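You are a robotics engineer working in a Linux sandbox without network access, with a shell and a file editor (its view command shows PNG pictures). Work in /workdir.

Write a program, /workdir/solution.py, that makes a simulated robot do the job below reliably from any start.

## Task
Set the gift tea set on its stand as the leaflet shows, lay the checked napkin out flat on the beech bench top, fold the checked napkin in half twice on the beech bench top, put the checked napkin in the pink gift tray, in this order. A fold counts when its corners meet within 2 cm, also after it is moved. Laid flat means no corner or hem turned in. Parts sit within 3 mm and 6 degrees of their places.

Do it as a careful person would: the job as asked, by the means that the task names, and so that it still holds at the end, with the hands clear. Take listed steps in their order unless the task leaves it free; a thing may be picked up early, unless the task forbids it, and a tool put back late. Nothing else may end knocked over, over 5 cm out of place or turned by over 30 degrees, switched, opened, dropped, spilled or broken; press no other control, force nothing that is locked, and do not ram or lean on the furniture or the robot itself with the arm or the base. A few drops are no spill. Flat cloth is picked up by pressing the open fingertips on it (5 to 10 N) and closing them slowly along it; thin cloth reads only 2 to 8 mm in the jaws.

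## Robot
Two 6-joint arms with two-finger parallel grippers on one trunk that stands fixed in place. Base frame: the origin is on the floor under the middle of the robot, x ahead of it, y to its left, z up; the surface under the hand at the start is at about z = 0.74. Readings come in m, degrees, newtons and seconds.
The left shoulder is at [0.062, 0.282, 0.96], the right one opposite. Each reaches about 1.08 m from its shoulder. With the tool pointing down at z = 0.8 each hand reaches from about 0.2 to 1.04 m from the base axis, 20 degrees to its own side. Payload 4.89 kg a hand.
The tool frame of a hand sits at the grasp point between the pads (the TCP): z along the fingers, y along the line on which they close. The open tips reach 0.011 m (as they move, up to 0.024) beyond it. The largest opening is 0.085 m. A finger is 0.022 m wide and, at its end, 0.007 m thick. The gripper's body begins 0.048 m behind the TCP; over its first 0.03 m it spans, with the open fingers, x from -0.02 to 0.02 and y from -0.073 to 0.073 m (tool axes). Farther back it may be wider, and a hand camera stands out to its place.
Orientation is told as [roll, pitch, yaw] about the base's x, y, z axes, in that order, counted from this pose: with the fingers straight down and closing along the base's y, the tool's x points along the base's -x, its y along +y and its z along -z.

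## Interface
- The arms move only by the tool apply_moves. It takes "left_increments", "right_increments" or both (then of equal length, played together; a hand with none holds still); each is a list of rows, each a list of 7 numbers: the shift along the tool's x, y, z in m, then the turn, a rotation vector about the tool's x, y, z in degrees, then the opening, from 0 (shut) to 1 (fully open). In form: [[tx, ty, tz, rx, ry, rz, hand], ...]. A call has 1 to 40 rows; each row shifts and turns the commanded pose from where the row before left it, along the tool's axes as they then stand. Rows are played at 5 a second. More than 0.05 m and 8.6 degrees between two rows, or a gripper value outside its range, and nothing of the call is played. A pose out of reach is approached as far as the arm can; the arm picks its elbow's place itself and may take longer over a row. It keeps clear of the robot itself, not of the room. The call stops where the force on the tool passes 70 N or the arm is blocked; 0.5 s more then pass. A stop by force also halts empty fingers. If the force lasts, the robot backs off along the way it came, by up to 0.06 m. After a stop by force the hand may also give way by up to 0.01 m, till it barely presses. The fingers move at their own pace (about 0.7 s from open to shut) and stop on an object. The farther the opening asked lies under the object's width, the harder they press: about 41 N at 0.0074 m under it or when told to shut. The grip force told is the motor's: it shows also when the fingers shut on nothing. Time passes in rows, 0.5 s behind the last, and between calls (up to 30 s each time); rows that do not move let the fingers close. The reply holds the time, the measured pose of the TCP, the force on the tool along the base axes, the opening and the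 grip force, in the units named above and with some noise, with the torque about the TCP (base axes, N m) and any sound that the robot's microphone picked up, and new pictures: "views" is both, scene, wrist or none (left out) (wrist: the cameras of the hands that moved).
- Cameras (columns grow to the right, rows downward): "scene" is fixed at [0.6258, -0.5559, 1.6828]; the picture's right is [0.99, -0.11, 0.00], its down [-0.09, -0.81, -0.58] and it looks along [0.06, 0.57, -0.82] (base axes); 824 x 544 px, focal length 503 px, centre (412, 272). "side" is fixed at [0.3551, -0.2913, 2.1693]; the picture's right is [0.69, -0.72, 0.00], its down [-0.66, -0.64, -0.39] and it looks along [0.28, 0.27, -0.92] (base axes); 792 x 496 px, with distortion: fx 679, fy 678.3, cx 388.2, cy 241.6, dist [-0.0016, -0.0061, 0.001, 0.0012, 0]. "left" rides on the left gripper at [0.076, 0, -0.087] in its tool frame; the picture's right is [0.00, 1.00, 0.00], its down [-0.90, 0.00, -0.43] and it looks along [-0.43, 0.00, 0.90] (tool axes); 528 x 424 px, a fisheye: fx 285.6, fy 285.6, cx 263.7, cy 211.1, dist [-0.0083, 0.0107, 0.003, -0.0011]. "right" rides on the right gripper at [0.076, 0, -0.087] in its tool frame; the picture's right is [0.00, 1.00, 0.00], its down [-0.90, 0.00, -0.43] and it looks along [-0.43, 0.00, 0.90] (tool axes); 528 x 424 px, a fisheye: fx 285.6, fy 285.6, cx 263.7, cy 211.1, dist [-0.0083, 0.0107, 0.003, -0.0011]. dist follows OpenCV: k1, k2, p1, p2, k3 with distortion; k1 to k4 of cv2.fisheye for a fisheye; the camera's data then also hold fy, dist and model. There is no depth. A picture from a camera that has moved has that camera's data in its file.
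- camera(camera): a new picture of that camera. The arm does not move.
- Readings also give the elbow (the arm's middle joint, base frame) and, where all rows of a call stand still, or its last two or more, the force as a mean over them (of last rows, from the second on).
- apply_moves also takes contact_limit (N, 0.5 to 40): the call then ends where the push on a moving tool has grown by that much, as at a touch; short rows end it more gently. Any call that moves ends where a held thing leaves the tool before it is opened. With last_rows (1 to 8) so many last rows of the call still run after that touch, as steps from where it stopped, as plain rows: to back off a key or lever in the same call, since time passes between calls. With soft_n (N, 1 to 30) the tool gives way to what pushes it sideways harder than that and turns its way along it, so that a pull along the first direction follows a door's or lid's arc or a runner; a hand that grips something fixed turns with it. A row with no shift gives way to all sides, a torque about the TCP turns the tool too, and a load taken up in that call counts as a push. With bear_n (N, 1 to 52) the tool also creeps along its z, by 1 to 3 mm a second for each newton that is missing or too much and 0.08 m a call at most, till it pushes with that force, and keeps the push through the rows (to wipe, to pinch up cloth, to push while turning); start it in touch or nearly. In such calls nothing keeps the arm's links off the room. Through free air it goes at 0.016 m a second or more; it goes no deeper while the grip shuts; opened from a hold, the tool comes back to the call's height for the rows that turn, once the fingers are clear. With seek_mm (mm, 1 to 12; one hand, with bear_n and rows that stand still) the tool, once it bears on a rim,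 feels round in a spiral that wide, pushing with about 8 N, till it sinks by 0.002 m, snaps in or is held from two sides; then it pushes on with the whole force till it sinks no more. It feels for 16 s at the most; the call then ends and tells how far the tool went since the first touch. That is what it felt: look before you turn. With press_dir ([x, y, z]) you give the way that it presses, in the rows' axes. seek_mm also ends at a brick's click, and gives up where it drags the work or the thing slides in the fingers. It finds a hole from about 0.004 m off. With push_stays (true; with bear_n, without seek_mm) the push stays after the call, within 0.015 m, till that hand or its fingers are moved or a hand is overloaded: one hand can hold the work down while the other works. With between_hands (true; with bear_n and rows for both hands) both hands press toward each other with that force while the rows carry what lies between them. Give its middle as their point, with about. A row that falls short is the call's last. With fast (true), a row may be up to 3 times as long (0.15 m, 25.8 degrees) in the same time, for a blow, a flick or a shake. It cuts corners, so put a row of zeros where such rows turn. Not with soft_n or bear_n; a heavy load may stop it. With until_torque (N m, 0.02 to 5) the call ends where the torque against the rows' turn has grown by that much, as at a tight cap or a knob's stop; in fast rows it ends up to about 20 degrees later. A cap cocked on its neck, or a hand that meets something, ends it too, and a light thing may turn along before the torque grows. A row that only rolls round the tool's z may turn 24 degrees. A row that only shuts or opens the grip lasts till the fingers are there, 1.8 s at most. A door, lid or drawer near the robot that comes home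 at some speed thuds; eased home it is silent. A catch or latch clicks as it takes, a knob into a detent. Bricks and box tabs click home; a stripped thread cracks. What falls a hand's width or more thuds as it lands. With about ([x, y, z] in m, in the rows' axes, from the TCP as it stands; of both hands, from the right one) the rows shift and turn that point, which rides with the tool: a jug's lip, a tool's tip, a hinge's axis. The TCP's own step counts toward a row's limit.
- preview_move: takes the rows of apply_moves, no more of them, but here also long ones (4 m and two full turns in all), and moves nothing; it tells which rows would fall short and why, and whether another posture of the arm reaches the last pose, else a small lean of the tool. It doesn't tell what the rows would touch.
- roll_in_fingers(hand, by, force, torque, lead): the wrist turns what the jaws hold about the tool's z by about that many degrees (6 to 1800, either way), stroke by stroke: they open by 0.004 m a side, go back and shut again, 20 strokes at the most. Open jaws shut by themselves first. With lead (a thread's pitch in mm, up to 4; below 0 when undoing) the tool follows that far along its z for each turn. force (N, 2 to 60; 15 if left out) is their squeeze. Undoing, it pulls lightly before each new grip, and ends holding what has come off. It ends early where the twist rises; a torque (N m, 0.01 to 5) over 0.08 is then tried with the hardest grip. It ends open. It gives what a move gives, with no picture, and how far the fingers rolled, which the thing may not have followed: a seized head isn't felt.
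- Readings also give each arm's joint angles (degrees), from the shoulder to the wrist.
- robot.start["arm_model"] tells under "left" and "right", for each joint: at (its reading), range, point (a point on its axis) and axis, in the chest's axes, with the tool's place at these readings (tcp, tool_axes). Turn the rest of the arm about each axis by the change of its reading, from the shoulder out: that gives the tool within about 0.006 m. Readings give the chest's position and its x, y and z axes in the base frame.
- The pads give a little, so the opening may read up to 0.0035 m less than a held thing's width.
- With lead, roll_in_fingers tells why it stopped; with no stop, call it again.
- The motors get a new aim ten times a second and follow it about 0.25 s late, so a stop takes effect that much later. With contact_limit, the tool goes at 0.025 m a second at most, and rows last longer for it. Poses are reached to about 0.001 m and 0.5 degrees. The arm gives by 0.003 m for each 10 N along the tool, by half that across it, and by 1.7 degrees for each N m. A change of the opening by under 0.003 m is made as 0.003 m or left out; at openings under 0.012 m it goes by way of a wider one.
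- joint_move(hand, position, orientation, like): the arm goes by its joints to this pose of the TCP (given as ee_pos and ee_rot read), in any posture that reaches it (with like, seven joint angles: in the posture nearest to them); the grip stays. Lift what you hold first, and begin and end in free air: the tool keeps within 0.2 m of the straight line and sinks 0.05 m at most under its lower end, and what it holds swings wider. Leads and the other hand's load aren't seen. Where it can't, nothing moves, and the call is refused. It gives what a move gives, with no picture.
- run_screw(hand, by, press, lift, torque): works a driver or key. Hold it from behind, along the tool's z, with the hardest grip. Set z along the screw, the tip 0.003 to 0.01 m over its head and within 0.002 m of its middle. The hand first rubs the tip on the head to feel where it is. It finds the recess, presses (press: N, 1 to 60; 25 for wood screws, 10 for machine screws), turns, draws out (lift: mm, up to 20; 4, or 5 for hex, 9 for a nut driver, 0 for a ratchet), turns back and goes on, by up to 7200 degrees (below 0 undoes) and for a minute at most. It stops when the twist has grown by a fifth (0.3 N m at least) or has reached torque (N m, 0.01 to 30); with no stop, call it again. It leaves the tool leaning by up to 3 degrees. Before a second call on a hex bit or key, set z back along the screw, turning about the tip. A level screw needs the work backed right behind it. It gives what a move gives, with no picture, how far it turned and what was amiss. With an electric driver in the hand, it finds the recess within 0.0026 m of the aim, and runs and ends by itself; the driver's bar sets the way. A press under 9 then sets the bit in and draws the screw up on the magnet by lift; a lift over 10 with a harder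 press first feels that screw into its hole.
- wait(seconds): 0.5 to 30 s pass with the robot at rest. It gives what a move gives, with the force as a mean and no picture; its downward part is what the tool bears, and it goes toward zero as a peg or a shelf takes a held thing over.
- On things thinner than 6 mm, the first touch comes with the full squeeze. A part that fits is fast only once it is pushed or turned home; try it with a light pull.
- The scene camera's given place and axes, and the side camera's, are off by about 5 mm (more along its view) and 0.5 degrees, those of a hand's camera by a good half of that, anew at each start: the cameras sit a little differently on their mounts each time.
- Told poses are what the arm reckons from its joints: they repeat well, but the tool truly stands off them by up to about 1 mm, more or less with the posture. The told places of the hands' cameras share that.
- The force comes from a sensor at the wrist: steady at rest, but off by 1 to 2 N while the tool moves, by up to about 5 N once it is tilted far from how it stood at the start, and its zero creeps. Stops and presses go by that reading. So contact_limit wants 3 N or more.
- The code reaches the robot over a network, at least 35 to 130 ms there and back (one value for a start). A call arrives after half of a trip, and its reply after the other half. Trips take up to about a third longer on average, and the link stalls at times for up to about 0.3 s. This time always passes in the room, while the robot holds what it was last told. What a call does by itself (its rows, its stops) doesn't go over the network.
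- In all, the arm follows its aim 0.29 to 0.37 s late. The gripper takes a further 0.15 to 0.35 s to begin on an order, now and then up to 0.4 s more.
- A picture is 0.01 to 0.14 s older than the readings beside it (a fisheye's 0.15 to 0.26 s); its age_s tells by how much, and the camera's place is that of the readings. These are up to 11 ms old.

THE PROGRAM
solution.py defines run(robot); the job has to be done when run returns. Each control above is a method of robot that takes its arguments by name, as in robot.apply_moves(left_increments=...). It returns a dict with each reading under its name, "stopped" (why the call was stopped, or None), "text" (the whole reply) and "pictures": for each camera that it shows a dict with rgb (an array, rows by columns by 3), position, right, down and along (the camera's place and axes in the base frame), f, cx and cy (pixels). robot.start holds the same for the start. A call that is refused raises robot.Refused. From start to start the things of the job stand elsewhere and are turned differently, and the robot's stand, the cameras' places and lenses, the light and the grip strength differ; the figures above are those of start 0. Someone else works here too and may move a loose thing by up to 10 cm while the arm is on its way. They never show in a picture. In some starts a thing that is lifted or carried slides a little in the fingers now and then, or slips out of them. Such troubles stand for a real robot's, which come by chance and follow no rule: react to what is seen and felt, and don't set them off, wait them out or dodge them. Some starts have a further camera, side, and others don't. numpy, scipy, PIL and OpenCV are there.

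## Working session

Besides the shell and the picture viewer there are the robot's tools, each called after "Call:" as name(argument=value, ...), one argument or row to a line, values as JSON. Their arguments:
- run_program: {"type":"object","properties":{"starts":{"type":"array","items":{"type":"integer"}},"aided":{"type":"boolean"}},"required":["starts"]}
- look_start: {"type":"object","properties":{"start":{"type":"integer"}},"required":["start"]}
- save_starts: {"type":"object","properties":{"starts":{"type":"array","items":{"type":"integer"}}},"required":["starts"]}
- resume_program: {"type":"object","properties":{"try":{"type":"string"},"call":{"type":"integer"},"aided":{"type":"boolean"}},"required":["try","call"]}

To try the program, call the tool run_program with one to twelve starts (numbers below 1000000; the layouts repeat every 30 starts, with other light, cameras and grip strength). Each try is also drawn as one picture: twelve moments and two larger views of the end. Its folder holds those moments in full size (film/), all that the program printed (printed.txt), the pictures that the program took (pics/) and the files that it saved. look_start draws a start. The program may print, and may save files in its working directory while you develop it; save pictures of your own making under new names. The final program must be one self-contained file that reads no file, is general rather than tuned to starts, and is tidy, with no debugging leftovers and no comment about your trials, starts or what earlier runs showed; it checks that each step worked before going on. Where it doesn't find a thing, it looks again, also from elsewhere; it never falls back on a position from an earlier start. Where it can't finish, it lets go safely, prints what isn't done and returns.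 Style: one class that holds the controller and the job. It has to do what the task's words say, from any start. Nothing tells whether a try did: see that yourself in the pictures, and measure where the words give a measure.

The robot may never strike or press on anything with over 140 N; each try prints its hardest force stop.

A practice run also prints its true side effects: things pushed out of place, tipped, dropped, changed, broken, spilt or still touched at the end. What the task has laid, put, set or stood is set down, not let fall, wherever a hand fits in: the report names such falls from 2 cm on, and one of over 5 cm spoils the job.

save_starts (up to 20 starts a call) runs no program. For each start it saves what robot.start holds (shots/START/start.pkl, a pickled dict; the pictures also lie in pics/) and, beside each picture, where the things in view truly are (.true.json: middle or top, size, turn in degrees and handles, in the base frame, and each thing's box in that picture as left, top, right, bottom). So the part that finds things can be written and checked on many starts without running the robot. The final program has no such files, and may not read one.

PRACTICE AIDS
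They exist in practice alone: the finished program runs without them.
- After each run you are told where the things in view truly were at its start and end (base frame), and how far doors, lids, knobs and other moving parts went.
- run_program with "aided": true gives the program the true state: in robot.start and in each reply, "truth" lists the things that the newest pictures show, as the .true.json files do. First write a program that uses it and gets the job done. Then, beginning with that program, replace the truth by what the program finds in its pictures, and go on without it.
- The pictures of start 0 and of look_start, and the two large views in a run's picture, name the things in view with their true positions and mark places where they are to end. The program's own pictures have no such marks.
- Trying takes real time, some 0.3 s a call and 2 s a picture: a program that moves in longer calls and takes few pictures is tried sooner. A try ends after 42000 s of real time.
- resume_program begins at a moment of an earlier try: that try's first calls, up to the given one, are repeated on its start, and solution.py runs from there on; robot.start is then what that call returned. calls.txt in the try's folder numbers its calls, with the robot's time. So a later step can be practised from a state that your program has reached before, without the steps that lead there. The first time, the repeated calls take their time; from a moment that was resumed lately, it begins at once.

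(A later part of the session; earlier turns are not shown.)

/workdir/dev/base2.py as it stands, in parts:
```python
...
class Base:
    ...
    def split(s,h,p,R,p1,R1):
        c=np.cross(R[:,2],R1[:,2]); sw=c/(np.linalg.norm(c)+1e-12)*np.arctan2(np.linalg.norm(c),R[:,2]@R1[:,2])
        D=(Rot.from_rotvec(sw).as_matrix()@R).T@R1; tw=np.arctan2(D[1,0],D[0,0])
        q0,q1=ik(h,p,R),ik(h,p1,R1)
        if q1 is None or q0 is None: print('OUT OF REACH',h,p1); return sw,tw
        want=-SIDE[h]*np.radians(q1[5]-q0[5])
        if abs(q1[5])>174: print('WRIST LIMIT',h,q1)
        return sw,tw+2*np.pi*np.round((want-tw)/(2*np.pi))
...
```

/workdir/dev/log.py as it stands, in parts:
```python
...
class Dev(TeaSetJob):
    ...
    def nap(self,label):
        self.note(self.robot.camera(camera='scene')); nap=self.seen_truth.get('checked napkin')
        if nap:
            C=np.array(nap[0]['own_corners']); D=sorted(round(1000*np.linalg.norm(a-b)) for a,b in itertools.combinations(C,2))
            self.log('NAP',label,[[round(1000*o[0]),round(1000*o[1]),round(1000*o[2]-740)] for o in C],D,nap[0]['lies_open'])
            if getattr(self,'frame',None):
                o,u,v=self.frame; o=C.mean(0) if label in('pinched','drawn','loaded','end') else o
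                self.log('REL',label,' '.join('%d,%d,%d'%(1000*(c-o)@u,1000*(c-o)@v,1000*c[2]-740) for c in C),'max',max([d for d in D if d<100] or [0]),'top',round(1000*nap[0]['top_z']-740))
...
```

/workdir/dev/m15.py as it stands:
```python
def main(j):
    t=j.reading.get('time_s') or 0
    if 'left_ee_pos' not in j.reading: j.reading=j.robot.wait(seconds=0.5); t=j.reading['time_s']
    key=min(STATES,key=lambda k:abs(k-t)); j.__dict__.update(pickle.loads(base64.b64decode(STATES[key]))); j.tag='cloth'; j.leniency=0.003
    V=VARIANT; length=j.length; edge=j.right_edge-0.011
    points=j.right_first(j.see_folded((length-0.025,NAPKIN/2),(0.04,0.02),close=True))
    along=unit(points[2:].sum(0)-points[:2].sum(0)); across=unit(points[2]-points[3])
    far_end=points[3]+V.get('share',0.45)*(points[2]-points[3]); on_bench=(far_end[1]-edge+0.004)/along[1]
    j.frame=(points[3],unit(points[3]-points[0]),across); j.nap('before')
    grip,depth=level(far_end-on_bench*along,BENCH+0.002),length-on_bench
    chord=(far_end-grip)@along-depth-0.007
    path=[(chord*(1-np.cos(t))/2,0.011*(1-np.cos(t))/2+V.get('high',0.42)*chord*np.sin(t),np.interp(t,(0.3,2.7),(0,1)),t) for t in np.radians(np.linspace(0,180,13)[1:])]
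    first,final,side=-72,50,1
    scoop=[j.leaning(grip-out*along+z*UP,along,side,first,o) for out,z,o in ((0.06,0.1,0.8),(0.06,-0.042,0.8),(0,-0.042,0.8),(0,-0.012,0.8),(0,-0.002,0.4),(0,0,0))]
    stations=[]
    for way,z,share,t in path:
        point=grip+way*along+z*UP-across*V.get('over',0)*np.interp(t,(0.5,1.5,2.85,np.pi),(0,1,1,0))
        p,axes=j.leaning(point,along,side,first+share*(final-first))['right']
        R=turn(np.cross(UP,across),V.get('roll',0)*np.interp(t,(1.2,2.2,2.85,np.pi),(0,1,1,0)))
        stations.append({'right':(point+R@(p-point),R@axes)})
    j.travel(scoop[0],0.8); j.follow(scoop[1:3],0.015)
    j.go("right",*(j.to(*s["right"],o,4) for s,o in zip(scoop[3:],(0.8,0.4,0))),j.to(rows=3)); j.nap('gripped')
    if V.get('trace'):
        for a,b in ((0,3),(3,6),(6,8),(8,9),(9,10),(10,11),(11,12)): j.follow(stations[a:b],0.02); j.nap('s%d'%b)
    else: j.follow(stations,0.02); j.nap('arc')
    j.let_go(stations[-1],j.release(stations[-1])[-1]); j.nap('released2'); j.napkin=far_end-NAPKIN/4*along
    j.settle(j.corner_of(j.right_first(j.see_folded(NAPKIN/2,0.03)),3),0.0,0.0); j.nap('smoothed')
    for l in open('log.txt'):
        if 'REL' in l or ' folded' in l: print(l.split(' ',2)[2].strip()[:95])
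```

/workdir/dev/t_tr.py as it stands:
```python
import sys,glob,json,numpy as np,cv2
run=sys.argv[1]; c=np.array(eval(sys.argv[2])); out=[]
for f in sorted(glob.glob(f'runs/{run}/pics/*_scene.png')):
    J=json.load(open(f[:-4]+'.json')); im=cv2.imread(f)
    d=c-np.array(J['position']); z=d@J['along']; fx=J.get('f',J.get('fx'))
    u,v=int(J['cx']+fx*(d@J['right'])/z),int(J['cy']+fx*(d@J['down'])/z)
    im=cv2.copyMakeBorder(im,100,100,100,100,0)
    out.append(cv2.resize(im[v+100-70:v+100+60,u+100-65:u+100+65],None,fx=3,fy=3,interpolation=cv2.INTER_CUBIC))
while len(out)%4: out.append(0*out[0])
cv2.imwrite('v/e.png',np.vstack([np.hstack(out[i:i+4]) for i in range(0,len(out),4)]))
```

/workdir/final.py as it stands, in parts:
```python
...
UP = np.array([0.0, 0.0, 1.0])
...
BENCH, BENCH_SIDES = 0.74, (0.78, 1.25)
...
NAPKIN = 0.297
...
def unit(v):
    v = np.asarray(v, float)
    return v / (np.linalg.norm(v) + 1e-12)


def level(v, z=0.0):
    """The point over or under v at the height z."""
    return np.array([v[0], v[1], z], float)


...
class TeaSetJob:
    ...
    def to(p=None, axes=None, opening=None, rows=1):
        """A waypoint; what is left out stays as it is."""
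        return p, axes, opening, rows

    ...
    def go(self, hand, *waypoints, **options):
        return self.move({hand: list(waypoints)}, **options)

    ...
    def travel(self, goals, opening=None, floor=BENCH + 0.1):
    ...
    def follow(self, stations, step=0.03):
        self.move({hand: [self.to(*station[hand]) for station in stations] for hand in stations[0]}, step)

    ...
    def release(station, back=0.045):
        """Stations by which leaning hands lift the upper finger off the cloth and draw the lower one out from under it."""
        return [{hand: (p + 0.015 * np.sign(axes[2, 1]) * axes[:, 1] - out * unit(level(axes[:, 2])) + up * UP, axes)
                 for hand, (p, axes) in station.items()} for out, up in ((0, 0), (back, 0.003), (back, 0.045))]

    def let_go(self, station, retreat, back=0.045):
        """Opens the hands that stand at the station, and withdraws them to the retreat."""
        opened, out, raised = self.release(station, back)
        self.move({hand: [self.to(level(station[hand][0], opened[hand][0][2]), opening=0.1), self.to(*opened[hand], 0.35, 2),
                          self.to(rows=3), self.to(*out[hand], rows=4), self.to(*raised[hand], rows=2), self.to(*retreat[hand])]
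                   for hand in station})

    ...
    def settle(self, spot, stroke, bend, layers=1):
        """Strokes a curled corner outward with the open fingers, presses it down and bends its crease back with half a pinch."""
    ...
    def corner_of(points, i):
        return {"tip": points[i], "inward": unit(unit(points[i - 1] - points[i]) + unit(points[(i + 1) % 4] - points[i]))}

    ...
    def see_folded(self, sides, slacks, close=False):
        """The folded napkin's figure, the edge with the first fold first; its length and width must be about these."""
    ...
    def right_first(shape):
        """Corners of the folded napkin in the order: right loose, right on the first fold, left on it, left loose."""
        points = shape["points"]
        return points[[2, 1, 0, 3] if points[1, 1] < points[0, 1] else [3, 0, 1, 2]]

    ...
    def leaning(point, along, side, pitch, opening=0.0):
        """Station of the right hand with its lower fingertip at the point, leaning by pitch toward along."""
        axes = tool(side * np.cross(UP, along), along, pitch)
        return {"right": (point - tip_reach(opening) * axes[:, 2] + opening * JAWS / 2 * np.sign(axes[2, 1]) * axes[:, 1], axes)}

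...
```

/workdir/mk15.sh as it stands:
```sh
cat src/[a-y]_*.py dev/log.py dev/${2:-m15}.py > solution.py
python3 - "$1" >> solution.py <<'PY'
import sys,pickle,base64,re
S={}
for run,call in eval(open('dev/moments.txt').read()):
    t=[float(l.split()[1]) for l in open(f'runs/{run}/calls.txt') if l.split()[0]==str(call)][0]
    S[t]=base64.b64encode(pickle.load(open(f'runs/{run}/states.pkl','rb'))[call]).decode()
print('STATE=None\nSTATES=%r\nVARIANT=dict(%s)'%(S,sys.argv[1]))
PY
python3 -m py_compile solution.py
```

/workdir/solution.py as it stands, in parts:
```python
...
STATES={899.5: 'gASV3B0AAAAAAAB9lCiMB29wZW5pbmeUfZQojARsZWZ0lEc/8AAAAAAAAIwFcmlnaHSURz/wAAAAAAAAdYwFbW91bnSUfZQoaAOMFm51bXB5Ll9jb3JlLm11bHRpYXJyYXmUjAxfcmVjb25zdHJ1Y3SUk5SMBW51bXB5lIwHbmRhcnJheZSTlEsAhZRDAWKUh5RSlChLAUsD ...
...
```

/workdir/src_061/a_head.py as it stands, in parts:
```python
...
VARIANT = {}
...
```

Call:
resume_program(
  try="084_start137",
  call=666,
  aided=true,
)

```text
start 137: the program ran to its end; ended at 951 s after 52 calls; force stops 0; side effects: ts tray was pushed out of place; picture: runs/088_start137/film.png
truly, at the start (base frame, m): tea set stand middle [0.534, 0.408, 0.747], turned 62.0 degrees; gift teapot middle [0.779, 0.473, 0.777], turned -133.0 degrees; coiled teapot lid middle [0.752, 0.343, 0.759], turned -90.0 degrees; gift teacup middle [0.78, 0.287, 0.764], turned 13.0 degrees; gift teacup middle [0.724, 0.392, 0.764], turned -140.0 degrees; gift teacup middle [0.667, 0.483, 0.764], turned 175.0 degrees; gift teacup middle [0.685, 0.25, 0.752], turned 8.0 degrees; checked napkin middle [0.722, 0.061, 0.757], its own corners [[0.654, 0.036, 0.741], [0.774, 0.036, 0.741], [0.825, 0.091, 0.745], [0.631, 0.138, 0.741]], 28%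 lying open; beech bench top top [0.83, 0.295, 0.74], turned -90.0 degrees; tray top [0.594, -0.17, 0.744], turned -84.0 degrees; pink gift tray middle [0.594, -0.17, 0.751], turned -84.0 degrees; board of tea things middle [0.72, 0.395, 0.746], turned -90.0 degrees
truly, at the end (base frame, m): tea set stand middle [0.534, 0.408, 0.747], turned 62.0 degrees; gift teapot middle [0.514, 0.423, 0.774], turned 62.0 degrees; coiled teapot lid middle [0.512, 0.419, 0.8], turned -21.0 degrees; gift teacup middle [0.596, 0.458, 0.761], turned 63.0 degrees; gift teacup middle [0.573, 0.415, 0.761], turned 61.0 degrees; gift teacup middle [0.551, 0.373, 0.761], turned 62.0 degrees; gift teacup middle [0.528, 0.331, 0.761], turned 62.0 degrees; checked napkin middle [0.594, -0.136, 0.744], its own corners [[0.545, -0.062, 0.749], [0.528, -0.068, 0.749], [0.527, -0.072, 0.741], [0.532, -0.073, 0.75]], 27% lying open; beech bench top top [0.83, 0.295, 0.74], turned -90.0 degrees; tray top [1.003, -0.195, 0.744], turned -90.0 degrees; board of tea things middle [0.72, 0.395, 0.746], turned -90.0 degrees
folded (([0.2654, 0.1446, 0.267 , 0.1521]), ([0.0046, 0.0005, 0.009 , 0.0007]), ([0.0024, 0.002
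REL before -289,10,-4 -6,6,10 -8,5,1 -292,16,-7 max 9 top 15
REL gripped -291,8,-1 -6,6,10 -8,5,1 -295,16,0 max 9 top 15
REL s3 -264,21,74 -6,7,10 -8,5,1 -269,32,71 max 12 top 91
REL s6 -166,18,120 -6,7,10 -8,5,1 -164,24,128 max 10 top 135
REL s8 -75,17,103 -6,7,10 -8,5,1 -77,24,114 max 13 top 122
REL s9 -40,19,80 -6,7,10 -8,5,1 -43,24,91 max 98 top 104
REL s10 -16,26,48 -6,7,10 -8,5,1 -18,29,61 max 65 top 80
REL s11 -7,25,21 -6,7,10 -8,5,1 -9,22,37 max 40 top 53
REL s12 1,31,7 -5,4,10 -8,3,1 -11,8,18 max 30 top 26
REL released2 1,23,10 -4,4,10 -8,3,1 -10,8,13 max 24 top 25
folded (([0.1464, 0.1484, 0.1528, 0.1457]), ([0.002 , 0.0013, 0.0105, 0.0033]), ([0.001, 0.001,
REL smoothed 1,21,9 -4,4,9 -8,3,1 -9,8,10 max 22 top 22
```

```bash
cd /workdir; python3 dev/t_tr.py 088_start137 "[0.59,-0.14,0.77]"
```

```text
(no output)
```

View /workdir/v/e.png

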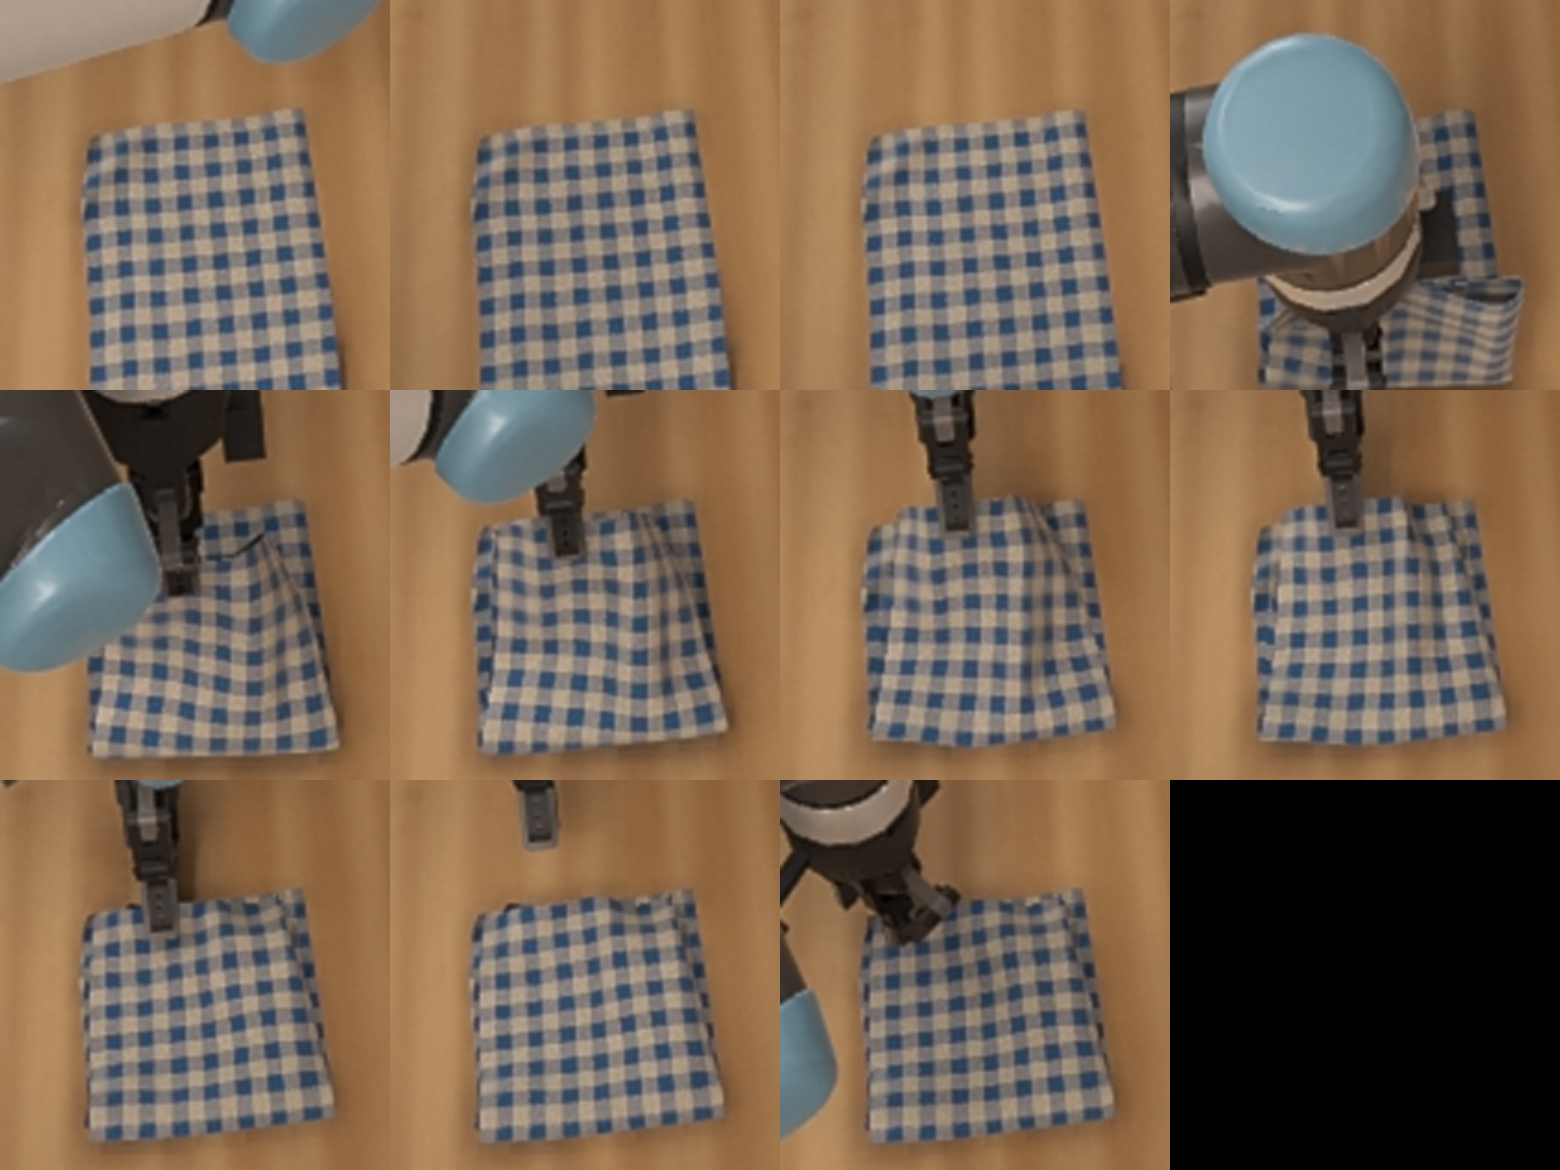

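```bash
cd /workdir; python3 - <<'E'
s=open('dev/m15.py').read()
s=s.replace("""    j.settle(j.corner_of(j.right_first(j.see_folded(NAPKIN/2,0.03)),3),0.0,0.0); j.nap('smoothed')
""","""    P=j.right_first(j.see_folded(NAPKIN/2,0.03))
    j.settle(j.corner_of(P,3),0.0,0.0); j.nap('smoothed')
    if V.get('stroke'):
        j.settle({'tip':P[2]+V.get('off',0.022)*unit(P[1]-P[2]),'inward':unit(P[3]-P[2])},V['stroke'],0.0,V.get('layers',3)); j.see_folded(NAPKIN/2,0.03); j.nap('stroked')
""")
open('dev/m15.py','w').write(s)
E
sh mk15.sh "share=0.31,stroke=0.035"
```

```text
(no output)
```

Call:
resume_program(
  try="084_start137",
  call=666,
  aided=true,
)

```text
start 137: the program ran to its end; ended at 956 s after 45 calls; force stops 0; side effects: ts tray was pushed out of place; picture: runs/089_start137/film.png
truly, at the start (base frame, m): tea set stand middle [0.534, 0.408, 0.747], turned 62.0 degrees; gift teapot middle [0.779, 0.473, 0.777], turned -133.0 degrees; coiled teapot lid middle [0.752, 0.343, 0.759], turned -90.0 degrees; gift teacup middle [0.78, 0.287, 0.764], turned 13.0 degrees; gift teacup middle [0.724, 0.392, 0.764], turned -140.0 degrees; gift teacup middle [0.667, 0.483, 0.764], turned 175.0 degrees; gift teacup middle [0.685, 0.25, 0.752], turned 8.0 degrees; checked napkin middle [0.722, 0.061, 0.757], its own corners [[0.654, 0.036, 0.741], [0.774, 0.036, 0.741], [0.825, 0.091, 0.745], [0.631, 0.138, 0.741]], 28% lying open; beech bench top top [0.83, 0.295, 0.74], turned -90.0 degrees; tray top [0.594, -0.17, 0.744], turned -84.0 degrees; pink gift tray middle [0.594, -0.17, 0.751], turned -84.0 degrees; board of tea things middle [0.72, 0.395, 0.746], turned -90.0 degrees
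truly, at the end (base frame, m): tea set stand middle [0.534, 0.408, 0.747], turned 62.0 degrees; gift teapot middle [0.514, 0.423, 0.774], turned 62.0 degrees; coiled teapot lid middle [0.512, 0.419, 0.8], turned -21.0 degrees; gift teacup middle [0.596, 0.458, 0.761], turned 63.0 degrees; gift teacup middle [0.573, 0.415, 0.761], turned 61.0 degrees; gift teacup middle [0.551, 0.373, 0.761], turned 62.0 degrees; gift teacup middle [0.528, 0.331, 0.761], turned 62.0 degrees; checked napkin middle [0.596, -0.137, 0.743], its own corners [[0.532, -0.067, 0.747], [0.531, -0.066, 0.747], [0.531, -0.071, 0.741], [0.538, -0.072, 0.752]], 26% lying open; beech bench top top [0.83, 0.295, 0.74], turned -90.0 degrees; tray top [1.003, -0.195, 0.744], turned -90.0 degrees; board of tea things middle [0.72, 0.395, 0.746], turned -90.0 degrees
folded (([0.2657, 0.1448, 0.2671, 0.1515]), ([0.004 , 0.001 , 0.009 , 0.0006]), ([0.002, 0.002,
REL before -289,10,-4 -6,6,10 -8,5,1 -292,16,-7 max 9 top 15
REL gripped -290,7,0 -6,7,10 -8,5,1 -295,14,1 max 9 top 15
REL arc -10,3,11 -4,7,11 -8,4,1 -15,7,22 max 22 top 24
REL released2 -8,0,10 -4,6,9 -8,4,1 -14,3,17 max 17 top 21
folded (([0.1475, 0.1508, 0.1522, 0.1485]), ([0.002 , 0.0018, 0.01  , 0.0058]), ([0.0014, 0.001
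REL smoothed -7,1,6 -3,5,6 -8,5,1 -13,3,13 max 13 top 21
folded (([0.1462, 0.1471, 0.1528, 0.1487]), ([0.0025, 0.0017, 0.0077, 0.0049]), ([0.001, 0.001,
REL stroked -3,8,7 -2,7,7 -7,7,1 -8,14,12 max 13 top 15
```

```bash
cd /workdir; python3 dev/t_tr.py 089_start137 "[0.59,-0.14,0.77]"
```

```text
(no output)
```

View /workdir/v/e.png

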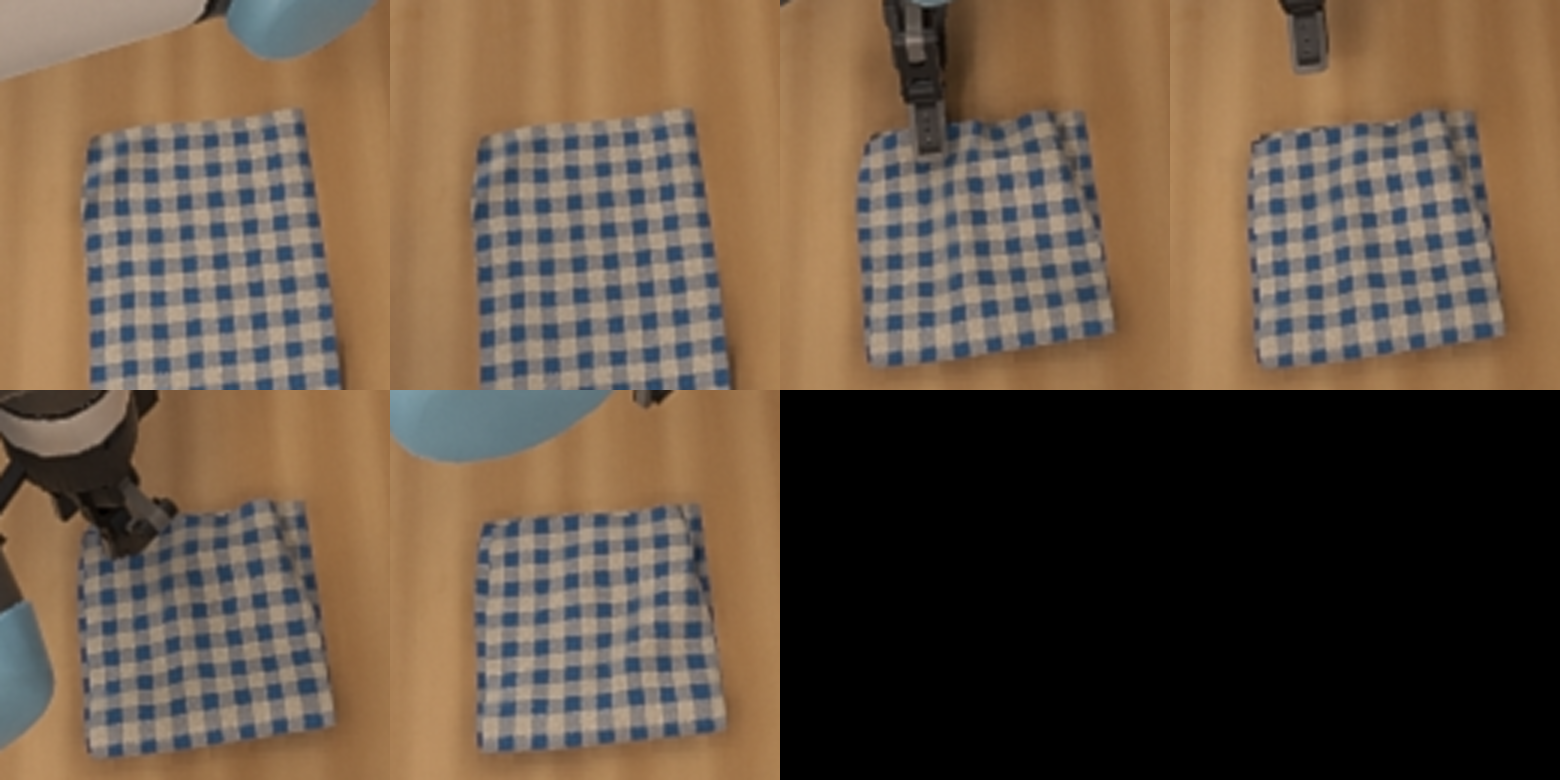

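```bash
cd /workdir; sed -i "s/np.interp(t,(0.5,1.5,2.85,np.pi),(0,1,1,0))/np.interp(t,V.get('when',(0.5,1.5,2.85,np.pi)),(0,1,1,0))/" dev/m15.py; sh mk15.sh "share=0.3,over=-0.02,when=(1.6,2.35,2.62,3.14)"
```

```text
(no output)
```

Call:
resume_program(
  try="084_start137",
  call=666,
  aided=true,
)

```text
start 137: the program ran to its end; ended at 943 s after 34 calls; force stops 0; side effects: ts tray was pushed out of place; picture: runs/090_start137/film.png
truly, at the start (base frame, m): tea set stand middle [0.534, 0.408, 0.747], turned 62.0 degrees; gift teapot middle [0.779, 0.473, 0.777], turned -133.0 degrees; coiled teapot lid middle [0.752, 0.343, 0.759], turned -90.0 degrees; gift teacup middle [0.78, 0.287, 0.764], turned 13.0 degrees; gift teacup middle [0.724, 0.392, 0.764], turned -140.0 degrees; gift teacup middle [0.667, 0.483, 0.764], turned 175.0 degrees; gift teacup middle [0.685, 0.25, 0.752], turned 8.0 degrees; checked napkin middle [0.722, 0.061, 0.757], its own corners [[0.654, 0.036, 0.741], [0.774, 0.036, 0.741], [0.825, 0.091, 0.745], [0.631, 0.138, 0.741]], 28% lying open; beech bench top top [0.83, 0.295, 0.74], turned -90.0 degrees; tray top [0.594, -0.17, 0.744], turned -84.0 degrees; pink gift tray middle [0.594, -0.17, 0.751], turned -84.0 degrees; board of tea things middle [0.72, 0.395, 0.746], turned -90.0 degrees
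truly, at the end (base frame, m): tea set stand middle [0.534, 0.408, 0.747], turned 62.0 degrees; gift teapot middle [0.514, 0.423, 0.774], turned 62.0 degrees; coiled teapot lid middle [0.512, 0.419, 0.8], turned -21.0 degrees; gift teacup middle [0.596, 0.458, 0.761], turned 63.0 degrees; gift teacup middle [0.573, 0.415, 0.761], turned 61.0 degrees; gift teacup middle [0.551, 0.373, 0.761], turned 62.0 degrees; gift teacup middle [0.528, 0.331, 0.761], turned 62.0 degrees; checked napkin middle [0.592, -0.137, 0.744], its own corners [[0.533, -0.078, 0.759], [0.532, -0.067, 0.752], [0.529, -0.07, 0.741], [0.533, -0.077, 0.762]], 27% lying open; beech bench top top [0.83, 0.295, 0.74], turned -90.0 degrees; tray top [1.003, -0.195, 0.744], turned -90.0 degrees; board of tea things middle [0.72, 0.395, 0.746], turned -90.0 degrees
folded (([0.2658, 0.1444, 0.2671, 0.1522]), ([0.0044, 0.0006, 0.009 , 0.0007]), ([0.0028, 0.002
REL before -289,10,-4 -6,6,10 -8,5,1 -292,16,-7 max 9 top 15
REL gripped -290,8,1 -6,7,10 -8,5,1 -295,15,3 max 9 top 15
REL arc -26,10,7 -3,7,12 -6,4,1 -12,7,22 max 24 top 23
REL released2 -23,11,15 -2,7,11 -6,5,1 -10,7,22 max 23 top 22
folded (([0.1466, 0.1473, 0.1525, 0.1455]), ([0.0015, 0.0019, 0.0097, 0.0037]), ([0.0008, 0.000
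REL smoothed -14,9,19 -3,8,12 -6,5,1 -13,9,22 max 22 top 22
```

```bash
cd /workdir; python3 dev/t_tr.py 090_start137 "[0.59,-0.14,0.77]"
```

```text
(no output)
```

View /workdir/v/e.png

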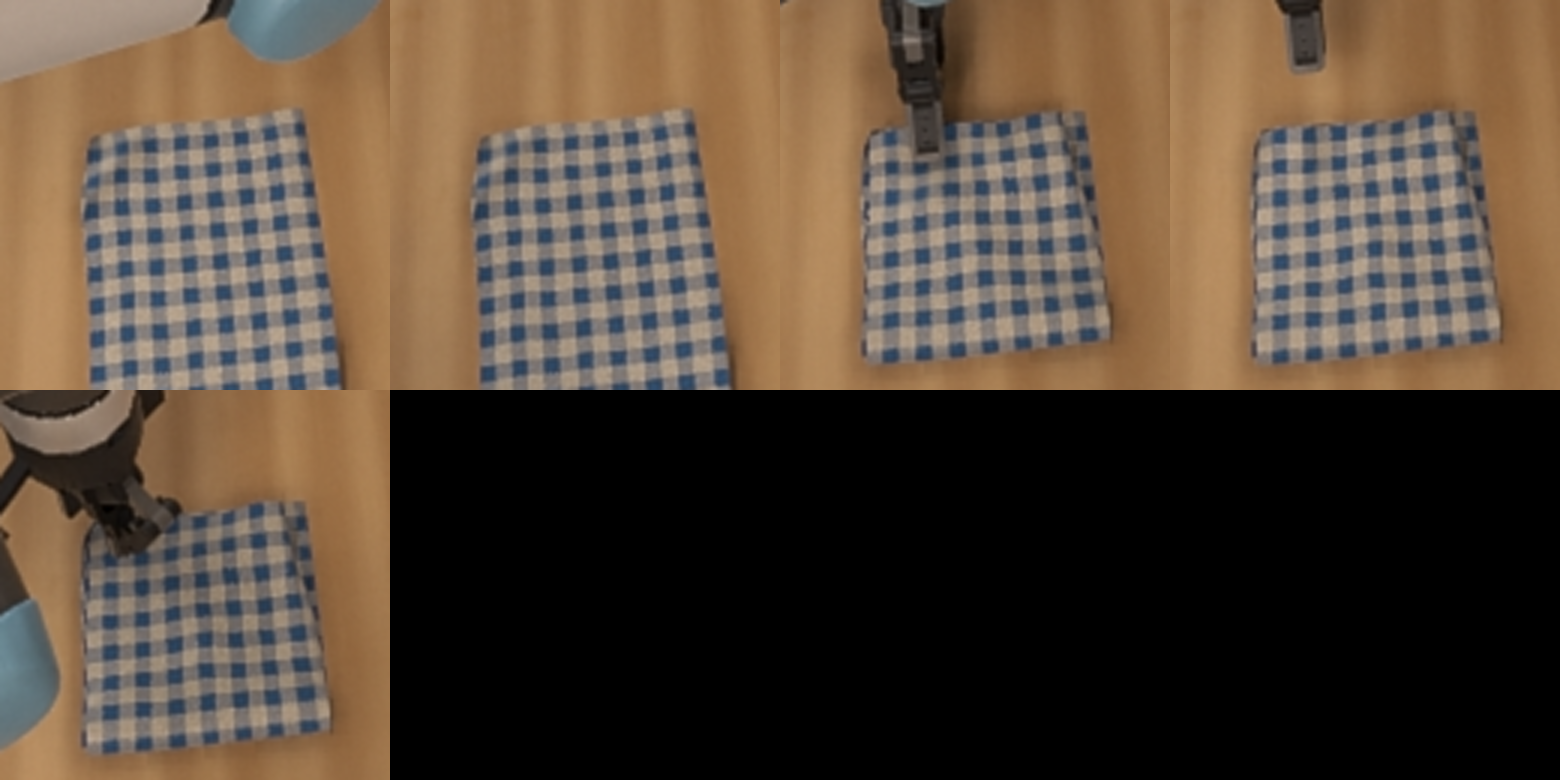

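```bash
cd /workdir; cat > dev/m16.py <<'E'
def main(j):
    t=j.reading.get('time_s') or 0
    if 'left_ee_pos' not in j.reading: j.reading=j.robot.wait(seconds=0.5); t=j.reading['time_s']
    key=min(STATES,key=lambda k:abs(k-t)); j.__dict__.update(pickle.loads(base64.b64decode(STATES[key]))); j.tag='cloth'; j.leniency=0.003
    V=VARIANT; length=j.length; edge=j.right_edge-0.011
    points=j.right_first(j.see_folded((length-0.025,NAPKIN/2),(0.04,0.02),close=True))
    along=unit(points[2:].sum(0)-points[:2].sum(0)); across=unit(points[2]-points[3])
    far_end=points[3]+V.get('share',0.45)*(points[2]-points[3]); on_bench=(far_end[1]-edge+0.004)/along[1]
    j.frame=(points[3],unit(points[3]-points[0]),across); j.nap('before')
    grip,depth=level(far_end-on_bench*along,BENCH+0.002),length-on_bench
    chord=(far_end-grip)@along-depth-0.007
    first,final,side=-72,50,1
    scoop=[j.leaning(grip-out*along+z*UP,along,side,first,o) for out,z,o in ((0.06,0.1,0.8),(0.06,-0.042,0.8),(0,-0.042,0.8),(0,-0.012,0.8),(0,-0.002,0.4),(0,0,0))]
    path=[(chord*(1-np.cos(t))/2,0,0.011*(1-np.cos(t))/2+0.42*chord*np.sin(t),np.interp(t,(0.3,2.7),(0,1))) for t in np.radians(np.linspace(0,180,13)[1:])]
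    st=lambda P:[j.leaning(grip+u*along+v*across+z*UP,along,side,first+s*(final-first)) for u,v,z,s in P]
    j.travel(scoop[0],0.8); j.follow(scoop[1:3],0.015)
    j.go("right",*(j.to(*s["right"],o,4) for s,o in zip(scoop[3:],(0.8,0.4,0))),j.to(rows=3))
    j.follow(st(path[:7]),0.02)
    names=V['order'].split()
    for n,name in enumerate(names):
        tail=path[7:] if name=='base' else path[7:8]+[(chord+u/1000,v/1000,z/1000,s) for u,v,z,s in V[name]]
        stations=st(tail)
        j.follow(stations,0.02); j.nap(name)
        if n<len(names)-1: j.follow(st(path[:5:-1]),0.03)
    j.let_go(stations[-1],j.release(stations[-1])[-1]); j.nap('released2'); j.napkin=far_end-NAPKIN/4*along
    P=j.right_first(j.see_folded(NAPKIN/2,0.03))
    j.settle(j.corner_of(P,3),0.0,0.0); j.nap('smoothed')
    for l in open('log.txt'):
        if 'REL' in l or ' folded' in l: print(l.split(' ',2)[2].strip()[:95])
E
python3 -c "
import numpy as np
c=0.255
for t in np.radians(np.linspace(0,180,13)[7:]): print(round(1000*(c*(1-np.cos(t))/2-c)),round(1000*(0.011*(1-np.cos(t))/2+0.42*c*np.sin(t))),np.interp(t,(0.3,2.7),(0,1)))"
sh mk15.sh "share=0.42,order='base U V UV L base U V UV L base UV',U=[(-30,0,85,.86),(-6,0,64,.97),(10,0,40,1),(14,0,22,1),(0,0,11,1)],V=[(-37,-6,85,.86),(-17,-10,64,.97),(-4,-12,39,1),(0,0,11,1)],UV=[(-30,-4,85,.86),(-7,-7,64,.97),(8,-8,40,1),(11,-7,24,1),(0,0,11,1)],L=[(-50,0,60,.86),(-35,0,35,.97),(-18,0,20,1),(0,0,11,1)]" m16
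```

```text
-95 110 0.6385815477475192
-64 101 0.7476646259971647
-37 85 0.8567477042468103
-17 64 0.965830782496456
-4 39 1.0
0 11 1.0
```

Call:
resume_program(
  try="084_start137",
  call=666,
  aided=true,
)

```text
start 137: the program ran to its end; ended at 1009 s after 90 calls; force stops 0; side effects: ts tray was pushed out of place; picture: runs/091_start137/film.png
truly, at the start (base frame, m): tea set stand middle [0.534, 0.408, 0.747], turned 62.0 degrees; gift teapot middle [0.779, 0.473, 0.777], turned -133.0 degrees; coiled teapot lid middle [0.752, 0.343, 0.759], turned -90.0 degrees; gift teacup middle [0.78, 0.287, 0.764], turned 13.0 degrees; gift teacup middle [0.724, 0.392, 0.764], turned -140.0 degrees; gift teacup middle [0.667, 0.483, 0.764], turned 175.0 degrees; gift teacup middle [0.685, 0.25, 0.752], turned 8.0 degrees; checked napkin middle [0.722, 0.061, 0.757], its own corners [[0.654, 0.036, 0.741], [0.774, 0.036, 0.741], [0.825, 0.091, 0.745], [0.631, 0.138, 0.741]], 28% lying open; beech bench top top [0.83, 0.295, 0.74], turned -90.0 degrees; tray top [0.594, -0.17, 0.744], turned -84.0 degrees; pink gift tray middle [0.594, -0.17, 0.751], turned -84.0 degrees; board of tea things middle [0.72, 0.395, 0.746], turned -90.0 degrees
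truly, at the end (base frame, m): tea set stand middle [0.534, 0.408, 0.747], turned 62.0 degrees; gift teapot middle [0.514, 0.423, 0.774], turned 62.0 degrees; coiled teapot lid middle [0.512, 0.419, 0.8], turned -21.0 degrees; gift teacup middle [0.596, 0.458, 0.761], turned 63.0 degrees; gift teacup middle [0.573, 0.415, 0.761], turned 61.0 degrees; gift teacup middle [0.551, 0.373, 0.761], turned 62.0 degrees; gift teacup middle [0.528, 0.331, 0.761], turned 62.0 degrees; checked napkin middle [0.593, -0.131, 0.744], its own corners [[0.52, -0.057, 0.744], [0.531, -0.069, 0.743], [0.532, -0.075, 0.741], [0.524, -0.064, 0.747]], 27% lying open; beech bench top top [0.83, 0.295, 0.74], turned -90.0 degrees; tray top [1.003, -0.195, 0.744], turned -90.0 degrees; board of tea things middle [0.72, 0.395, 0.746], turned -90.0 degrees
folded (([0.2659, 0.1445, 0.2667, 0.1522]), ([0.0045, 0.0006, 0.0087, 0.0006]), ([0.0024, 0.002
REL before -288,9,-4 -5,6,10 -7,5,1 -292,15,-7 max 9 top 15
REL base -5,8,13 -5,6,11 -9,4,1 -8,10,12 max 13 top 34
REL U -8,8,27 -6,7,12 -9,4,1 -13,11,27 max 27 top 32
REL V -9,2,17 -8,6,10 -11,3,1 -8,9,16 max 16 top 29
REL UV -15,2,31 -7,7,12 -11,3,1 -17,11,32 max 32 top 33
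REL L -6,10,11 -5,7,10 -9,5,1 -10,10,12 max 12 top 30
REL base -1,5,15 -5,8,10 -9,5,1 -7,8,16 max 16 top 28
REL U -10,7,29 -6,7,10 -10,5,1 -17,14,33 max 34 top 35
REL V -7,1,24 -7,9,12 -11,4,1 -11,9,25 max 25 top 31
REL UV -8,3,30 -6,9,11 -10,5,1 -16,11,31 max 31 top 33
REL L -6,10,10 -6,8,10 -10,6,1 -9,9,11 max 11 top 27
REL base -2,10,17 -7,10,9 -10,8,1 -9,8,15 max 18 top 28
REL UV -13,4,34 -7,11,11 -10,7,1 -17,14,34 max 34 top 35
REL released2 7,-2,5 -3,7,4 -10,8,1 0,1,8 max 21 top 21
folded (([0.1547, 0.1598, 0.1503, 0.1489]), ([0.0029, 0.0228, 0.0071, 0.0023]), ([0.0018, 0.001
REL smoothed 7,-3,4 -4,7,3 -10,8,1 0,0,7 max 22 top 20
```

```bash
cd /workdir; python3 dev/t_tr.py 091_start137 "[0.59,-0.14,0.77]"
```

```text
(no output)
```

View /workdir/v/e.png

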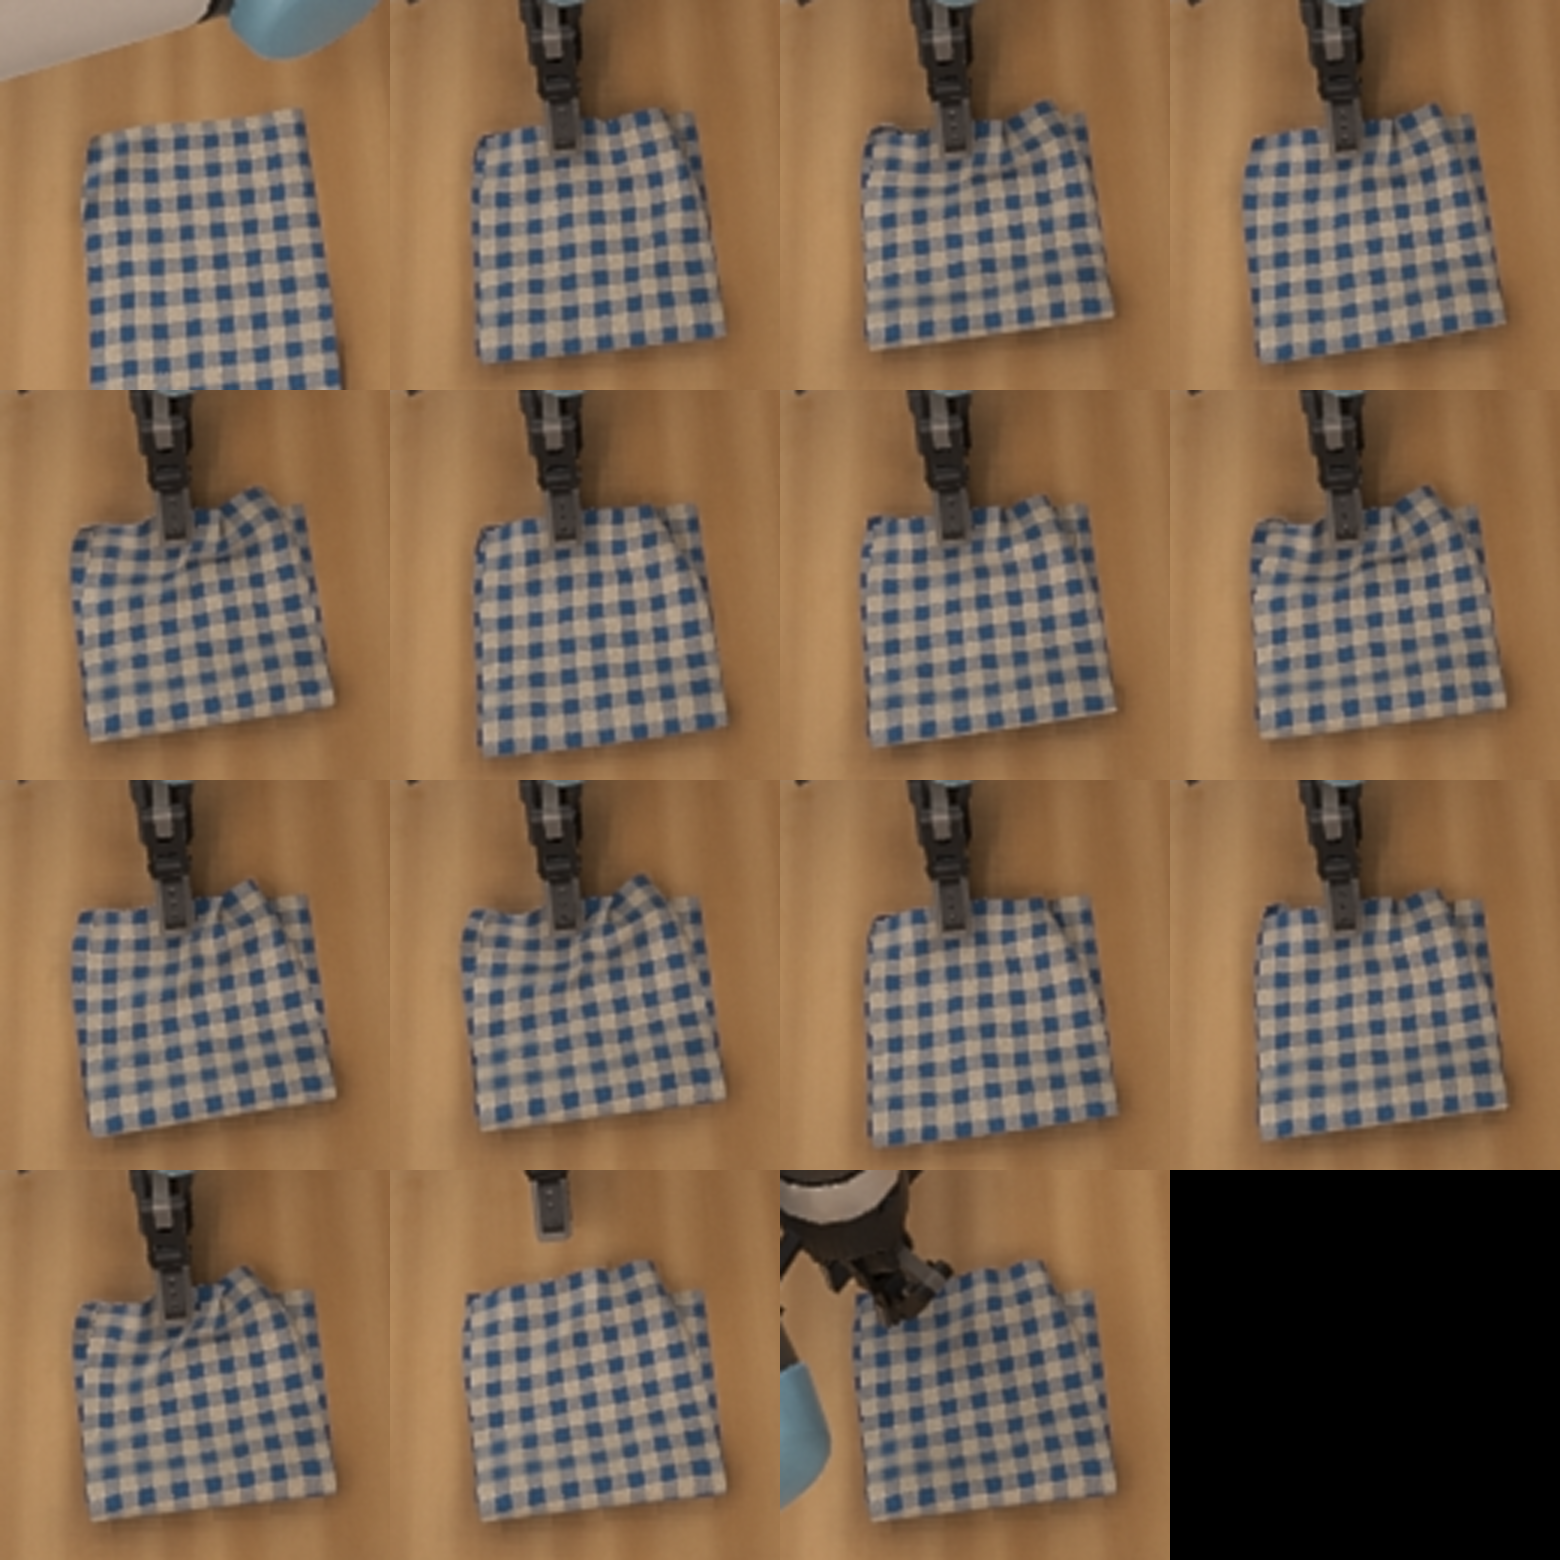

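```bash
cd /workdir; python3 - <<'E'
s=open('dev/m16.py').read()
s=s.replace("tail=path[7:] if name=='base' else path[7:8]+[(chord+u/1000,v/1000,z/1000,s) for u,v,z,s in V[name]]","tail=path[7:] if name=='base' else path[7:8]*(name[0]!='+')+[(chord+u/1000,v/1000,z/1000,s) for u,v,z,s in V[name.strip('+')]]")
s=s.replace("if n<len(names)-1: j.follow","if n<len(names)-1 and names[n+1][0]!='+': j.follow")
open('dev/m16.py','w').write(s)
E
sh mk15.sh "share=0.45,order='T +B +F T +C +F T +D +F T +B +F',T=[(-37,8,85,.86),(-17,14,64,.97),(-4,14,36,1),(0,0,11,1)],B=[(-14,0,11,1)],C=[(-22,0,16,1)],D=[(-14,0,14,.85)],F=[(0,0,11,1)]" m16
```

```text
(no output)
```

Call:
resume_program(
  try="084_start137",
  call=666,
  aided=true,
)

```text
start 137: the program ran to its end; ended at 974 s after 74 calls; force stops 0; side effects: ts tray was pushed out of place; picture: runs/092_start137/film.png
truly, at the start (base frame, m): tea set stand middle [0.534, 0.408, 0.747], turned 62.0 degrees; gift teapot middle [0.779, 0.473, 0.777], turned -133.0 degrees; coiled teapot lid middle [0.752, 0.343, 0.759], turned -90.0 degrees; gift teacup middle [0.78, 0.287, 0.764], turned 13.0 degrees; gift teacup middle [0.724, 0.392, 0.764], turned -140.0 degrees; gift teacup middle [0.667, 0.483, 0.764], turned 175.0 degrees; gift teacup middle [0.685, 0.25, 0.752], turned 8.0 degrees; checked napkin middle [0.722, 0.061, 0.757], its own corners [[0.654, 0.036, 0.741], [0.774, 0.036, 0.741], [0.825, 0.091, 0.745], [0.631, 0.138, 0.741]], 28% lying open; beech bench top top [0.83, 0.295, 0.74], turned -90.0 degrees; tray top [0.594, -0.17, 0.744], turned -84.0 degrees; pink gift tray middle [0.594, -0.17, 0.751], turned -84.0 degrees; board of tea things middle [0.72, 0.395, 0.746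], turned -90.0 degrees
truly, at the end (base frame, m): tea set stand middle [0.534, 0.408, 0.747], turned 62.0 degrees; gift teapot middle [0.514, 0.423, 0.774], turned 62.0 degrees; coiled teapot lid middle [0.512, 0.419, 0.8], turned -21.0 degrees; gift teacup middle [0.596, 0.458, 0.761], turned 63.0 degrees; gift teacup middle [0.573, 0.415, 0.761], turned 61.0 degrees; gift teacup middle [0.551, 0.373, 0.761], turned 62.0 degrees; gift teacup middle [0.528, 0.331, 0.761], turned 62.0 degrees; checked napkin middle [0.59, -0.134, 0.744], its own corners [[0.571, -0.059, 0.751], [0.529, -0.062, 0.75], [0.527, -0.065, 0.741], [0.536, -0.067, 0.75]], 26% lying open; beech bench top top [0.83, 0.295, 0.74], turned -90.0 degrees; tray top [1.003, -0.195, 0.744], turned -90.0 degrees; board of tea things middle [0.72, 0.395, 0.746], turned -90.0 degrees
folded (([0.266 , 0.1446, 0.2667, 0.152 ]), ([0.0044, 0.001 , 0.0086, 0.0006]), ([0.0023, 0.002
REL before -289,9,-4 -6,6,10 -8,5,1 -292,15,-7 max 9 top 15
REL T -3,46,11 -6,5,10 -9,4,1 -12,31,8 max 44 top 26
REL +B -10,45,15 -7,7,10 -10,5,1 -19,25,9 max 42 top 26
REL +F -2,43,13 -4,5,10 -7,4,1 -10,22,8 max 41 top 26
REL T -1,54,15 -4,6,10 -7,4,1 -9,25,10 max 52 top 26
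REL +C -12,43,18 -5,6,10 -7,4,1 -21,20,10 max 43 top 33
REL +F 0,43,13 2,4,10 0,2,1 -5,15,12 max 43 top 26
REL T 6,53,7 2,5,10 0,2,1 -6,23,10 max 52 top 25
REL +D -1,43,18 0,5,10 -1,2,1 -12,20,15 max 44 top 32
REL +F 2,45,13 1,4,10 -1,2,1 -6,17,12 max 45 top 27
REL T 5,50,11 0,4,10 -1,2,1 -5,24,11 max 50 top 25
REL +B -5,52,10 -6,7,10 -8,4,1 -17,24,11 max 49 top 26
REL +F 3,50,13 1,5,10 -1,3,1 -6,22,11 max 49 top 26
REL released2 3,48,13 1,5,10 -1,3,1 -2,19,10 max 47 top 22
folded (([0.1474, 0.1477, 0.1518, 0.1506]), ([0.0055, 0.0006, 0.0118, 0.0038]), ([0.001, 0.001,
REL smoothed 4,47,11 1,5,10 -1,3,1 -3,12,10 max 46 top 20
```

```bash
cd /workdir; python3 dev/t_tr.py 092_start137 "[0.59,-0.14,0.77]"; python3 -c "
import cv2; i=cv2.imread('v/e.png'); cv2.imwrite('v/e.png',cv2.resize(i,None,fx=.66,fy=.66,interpolation=cv2.INTER_AREA))"
```

```text
(no output)
```

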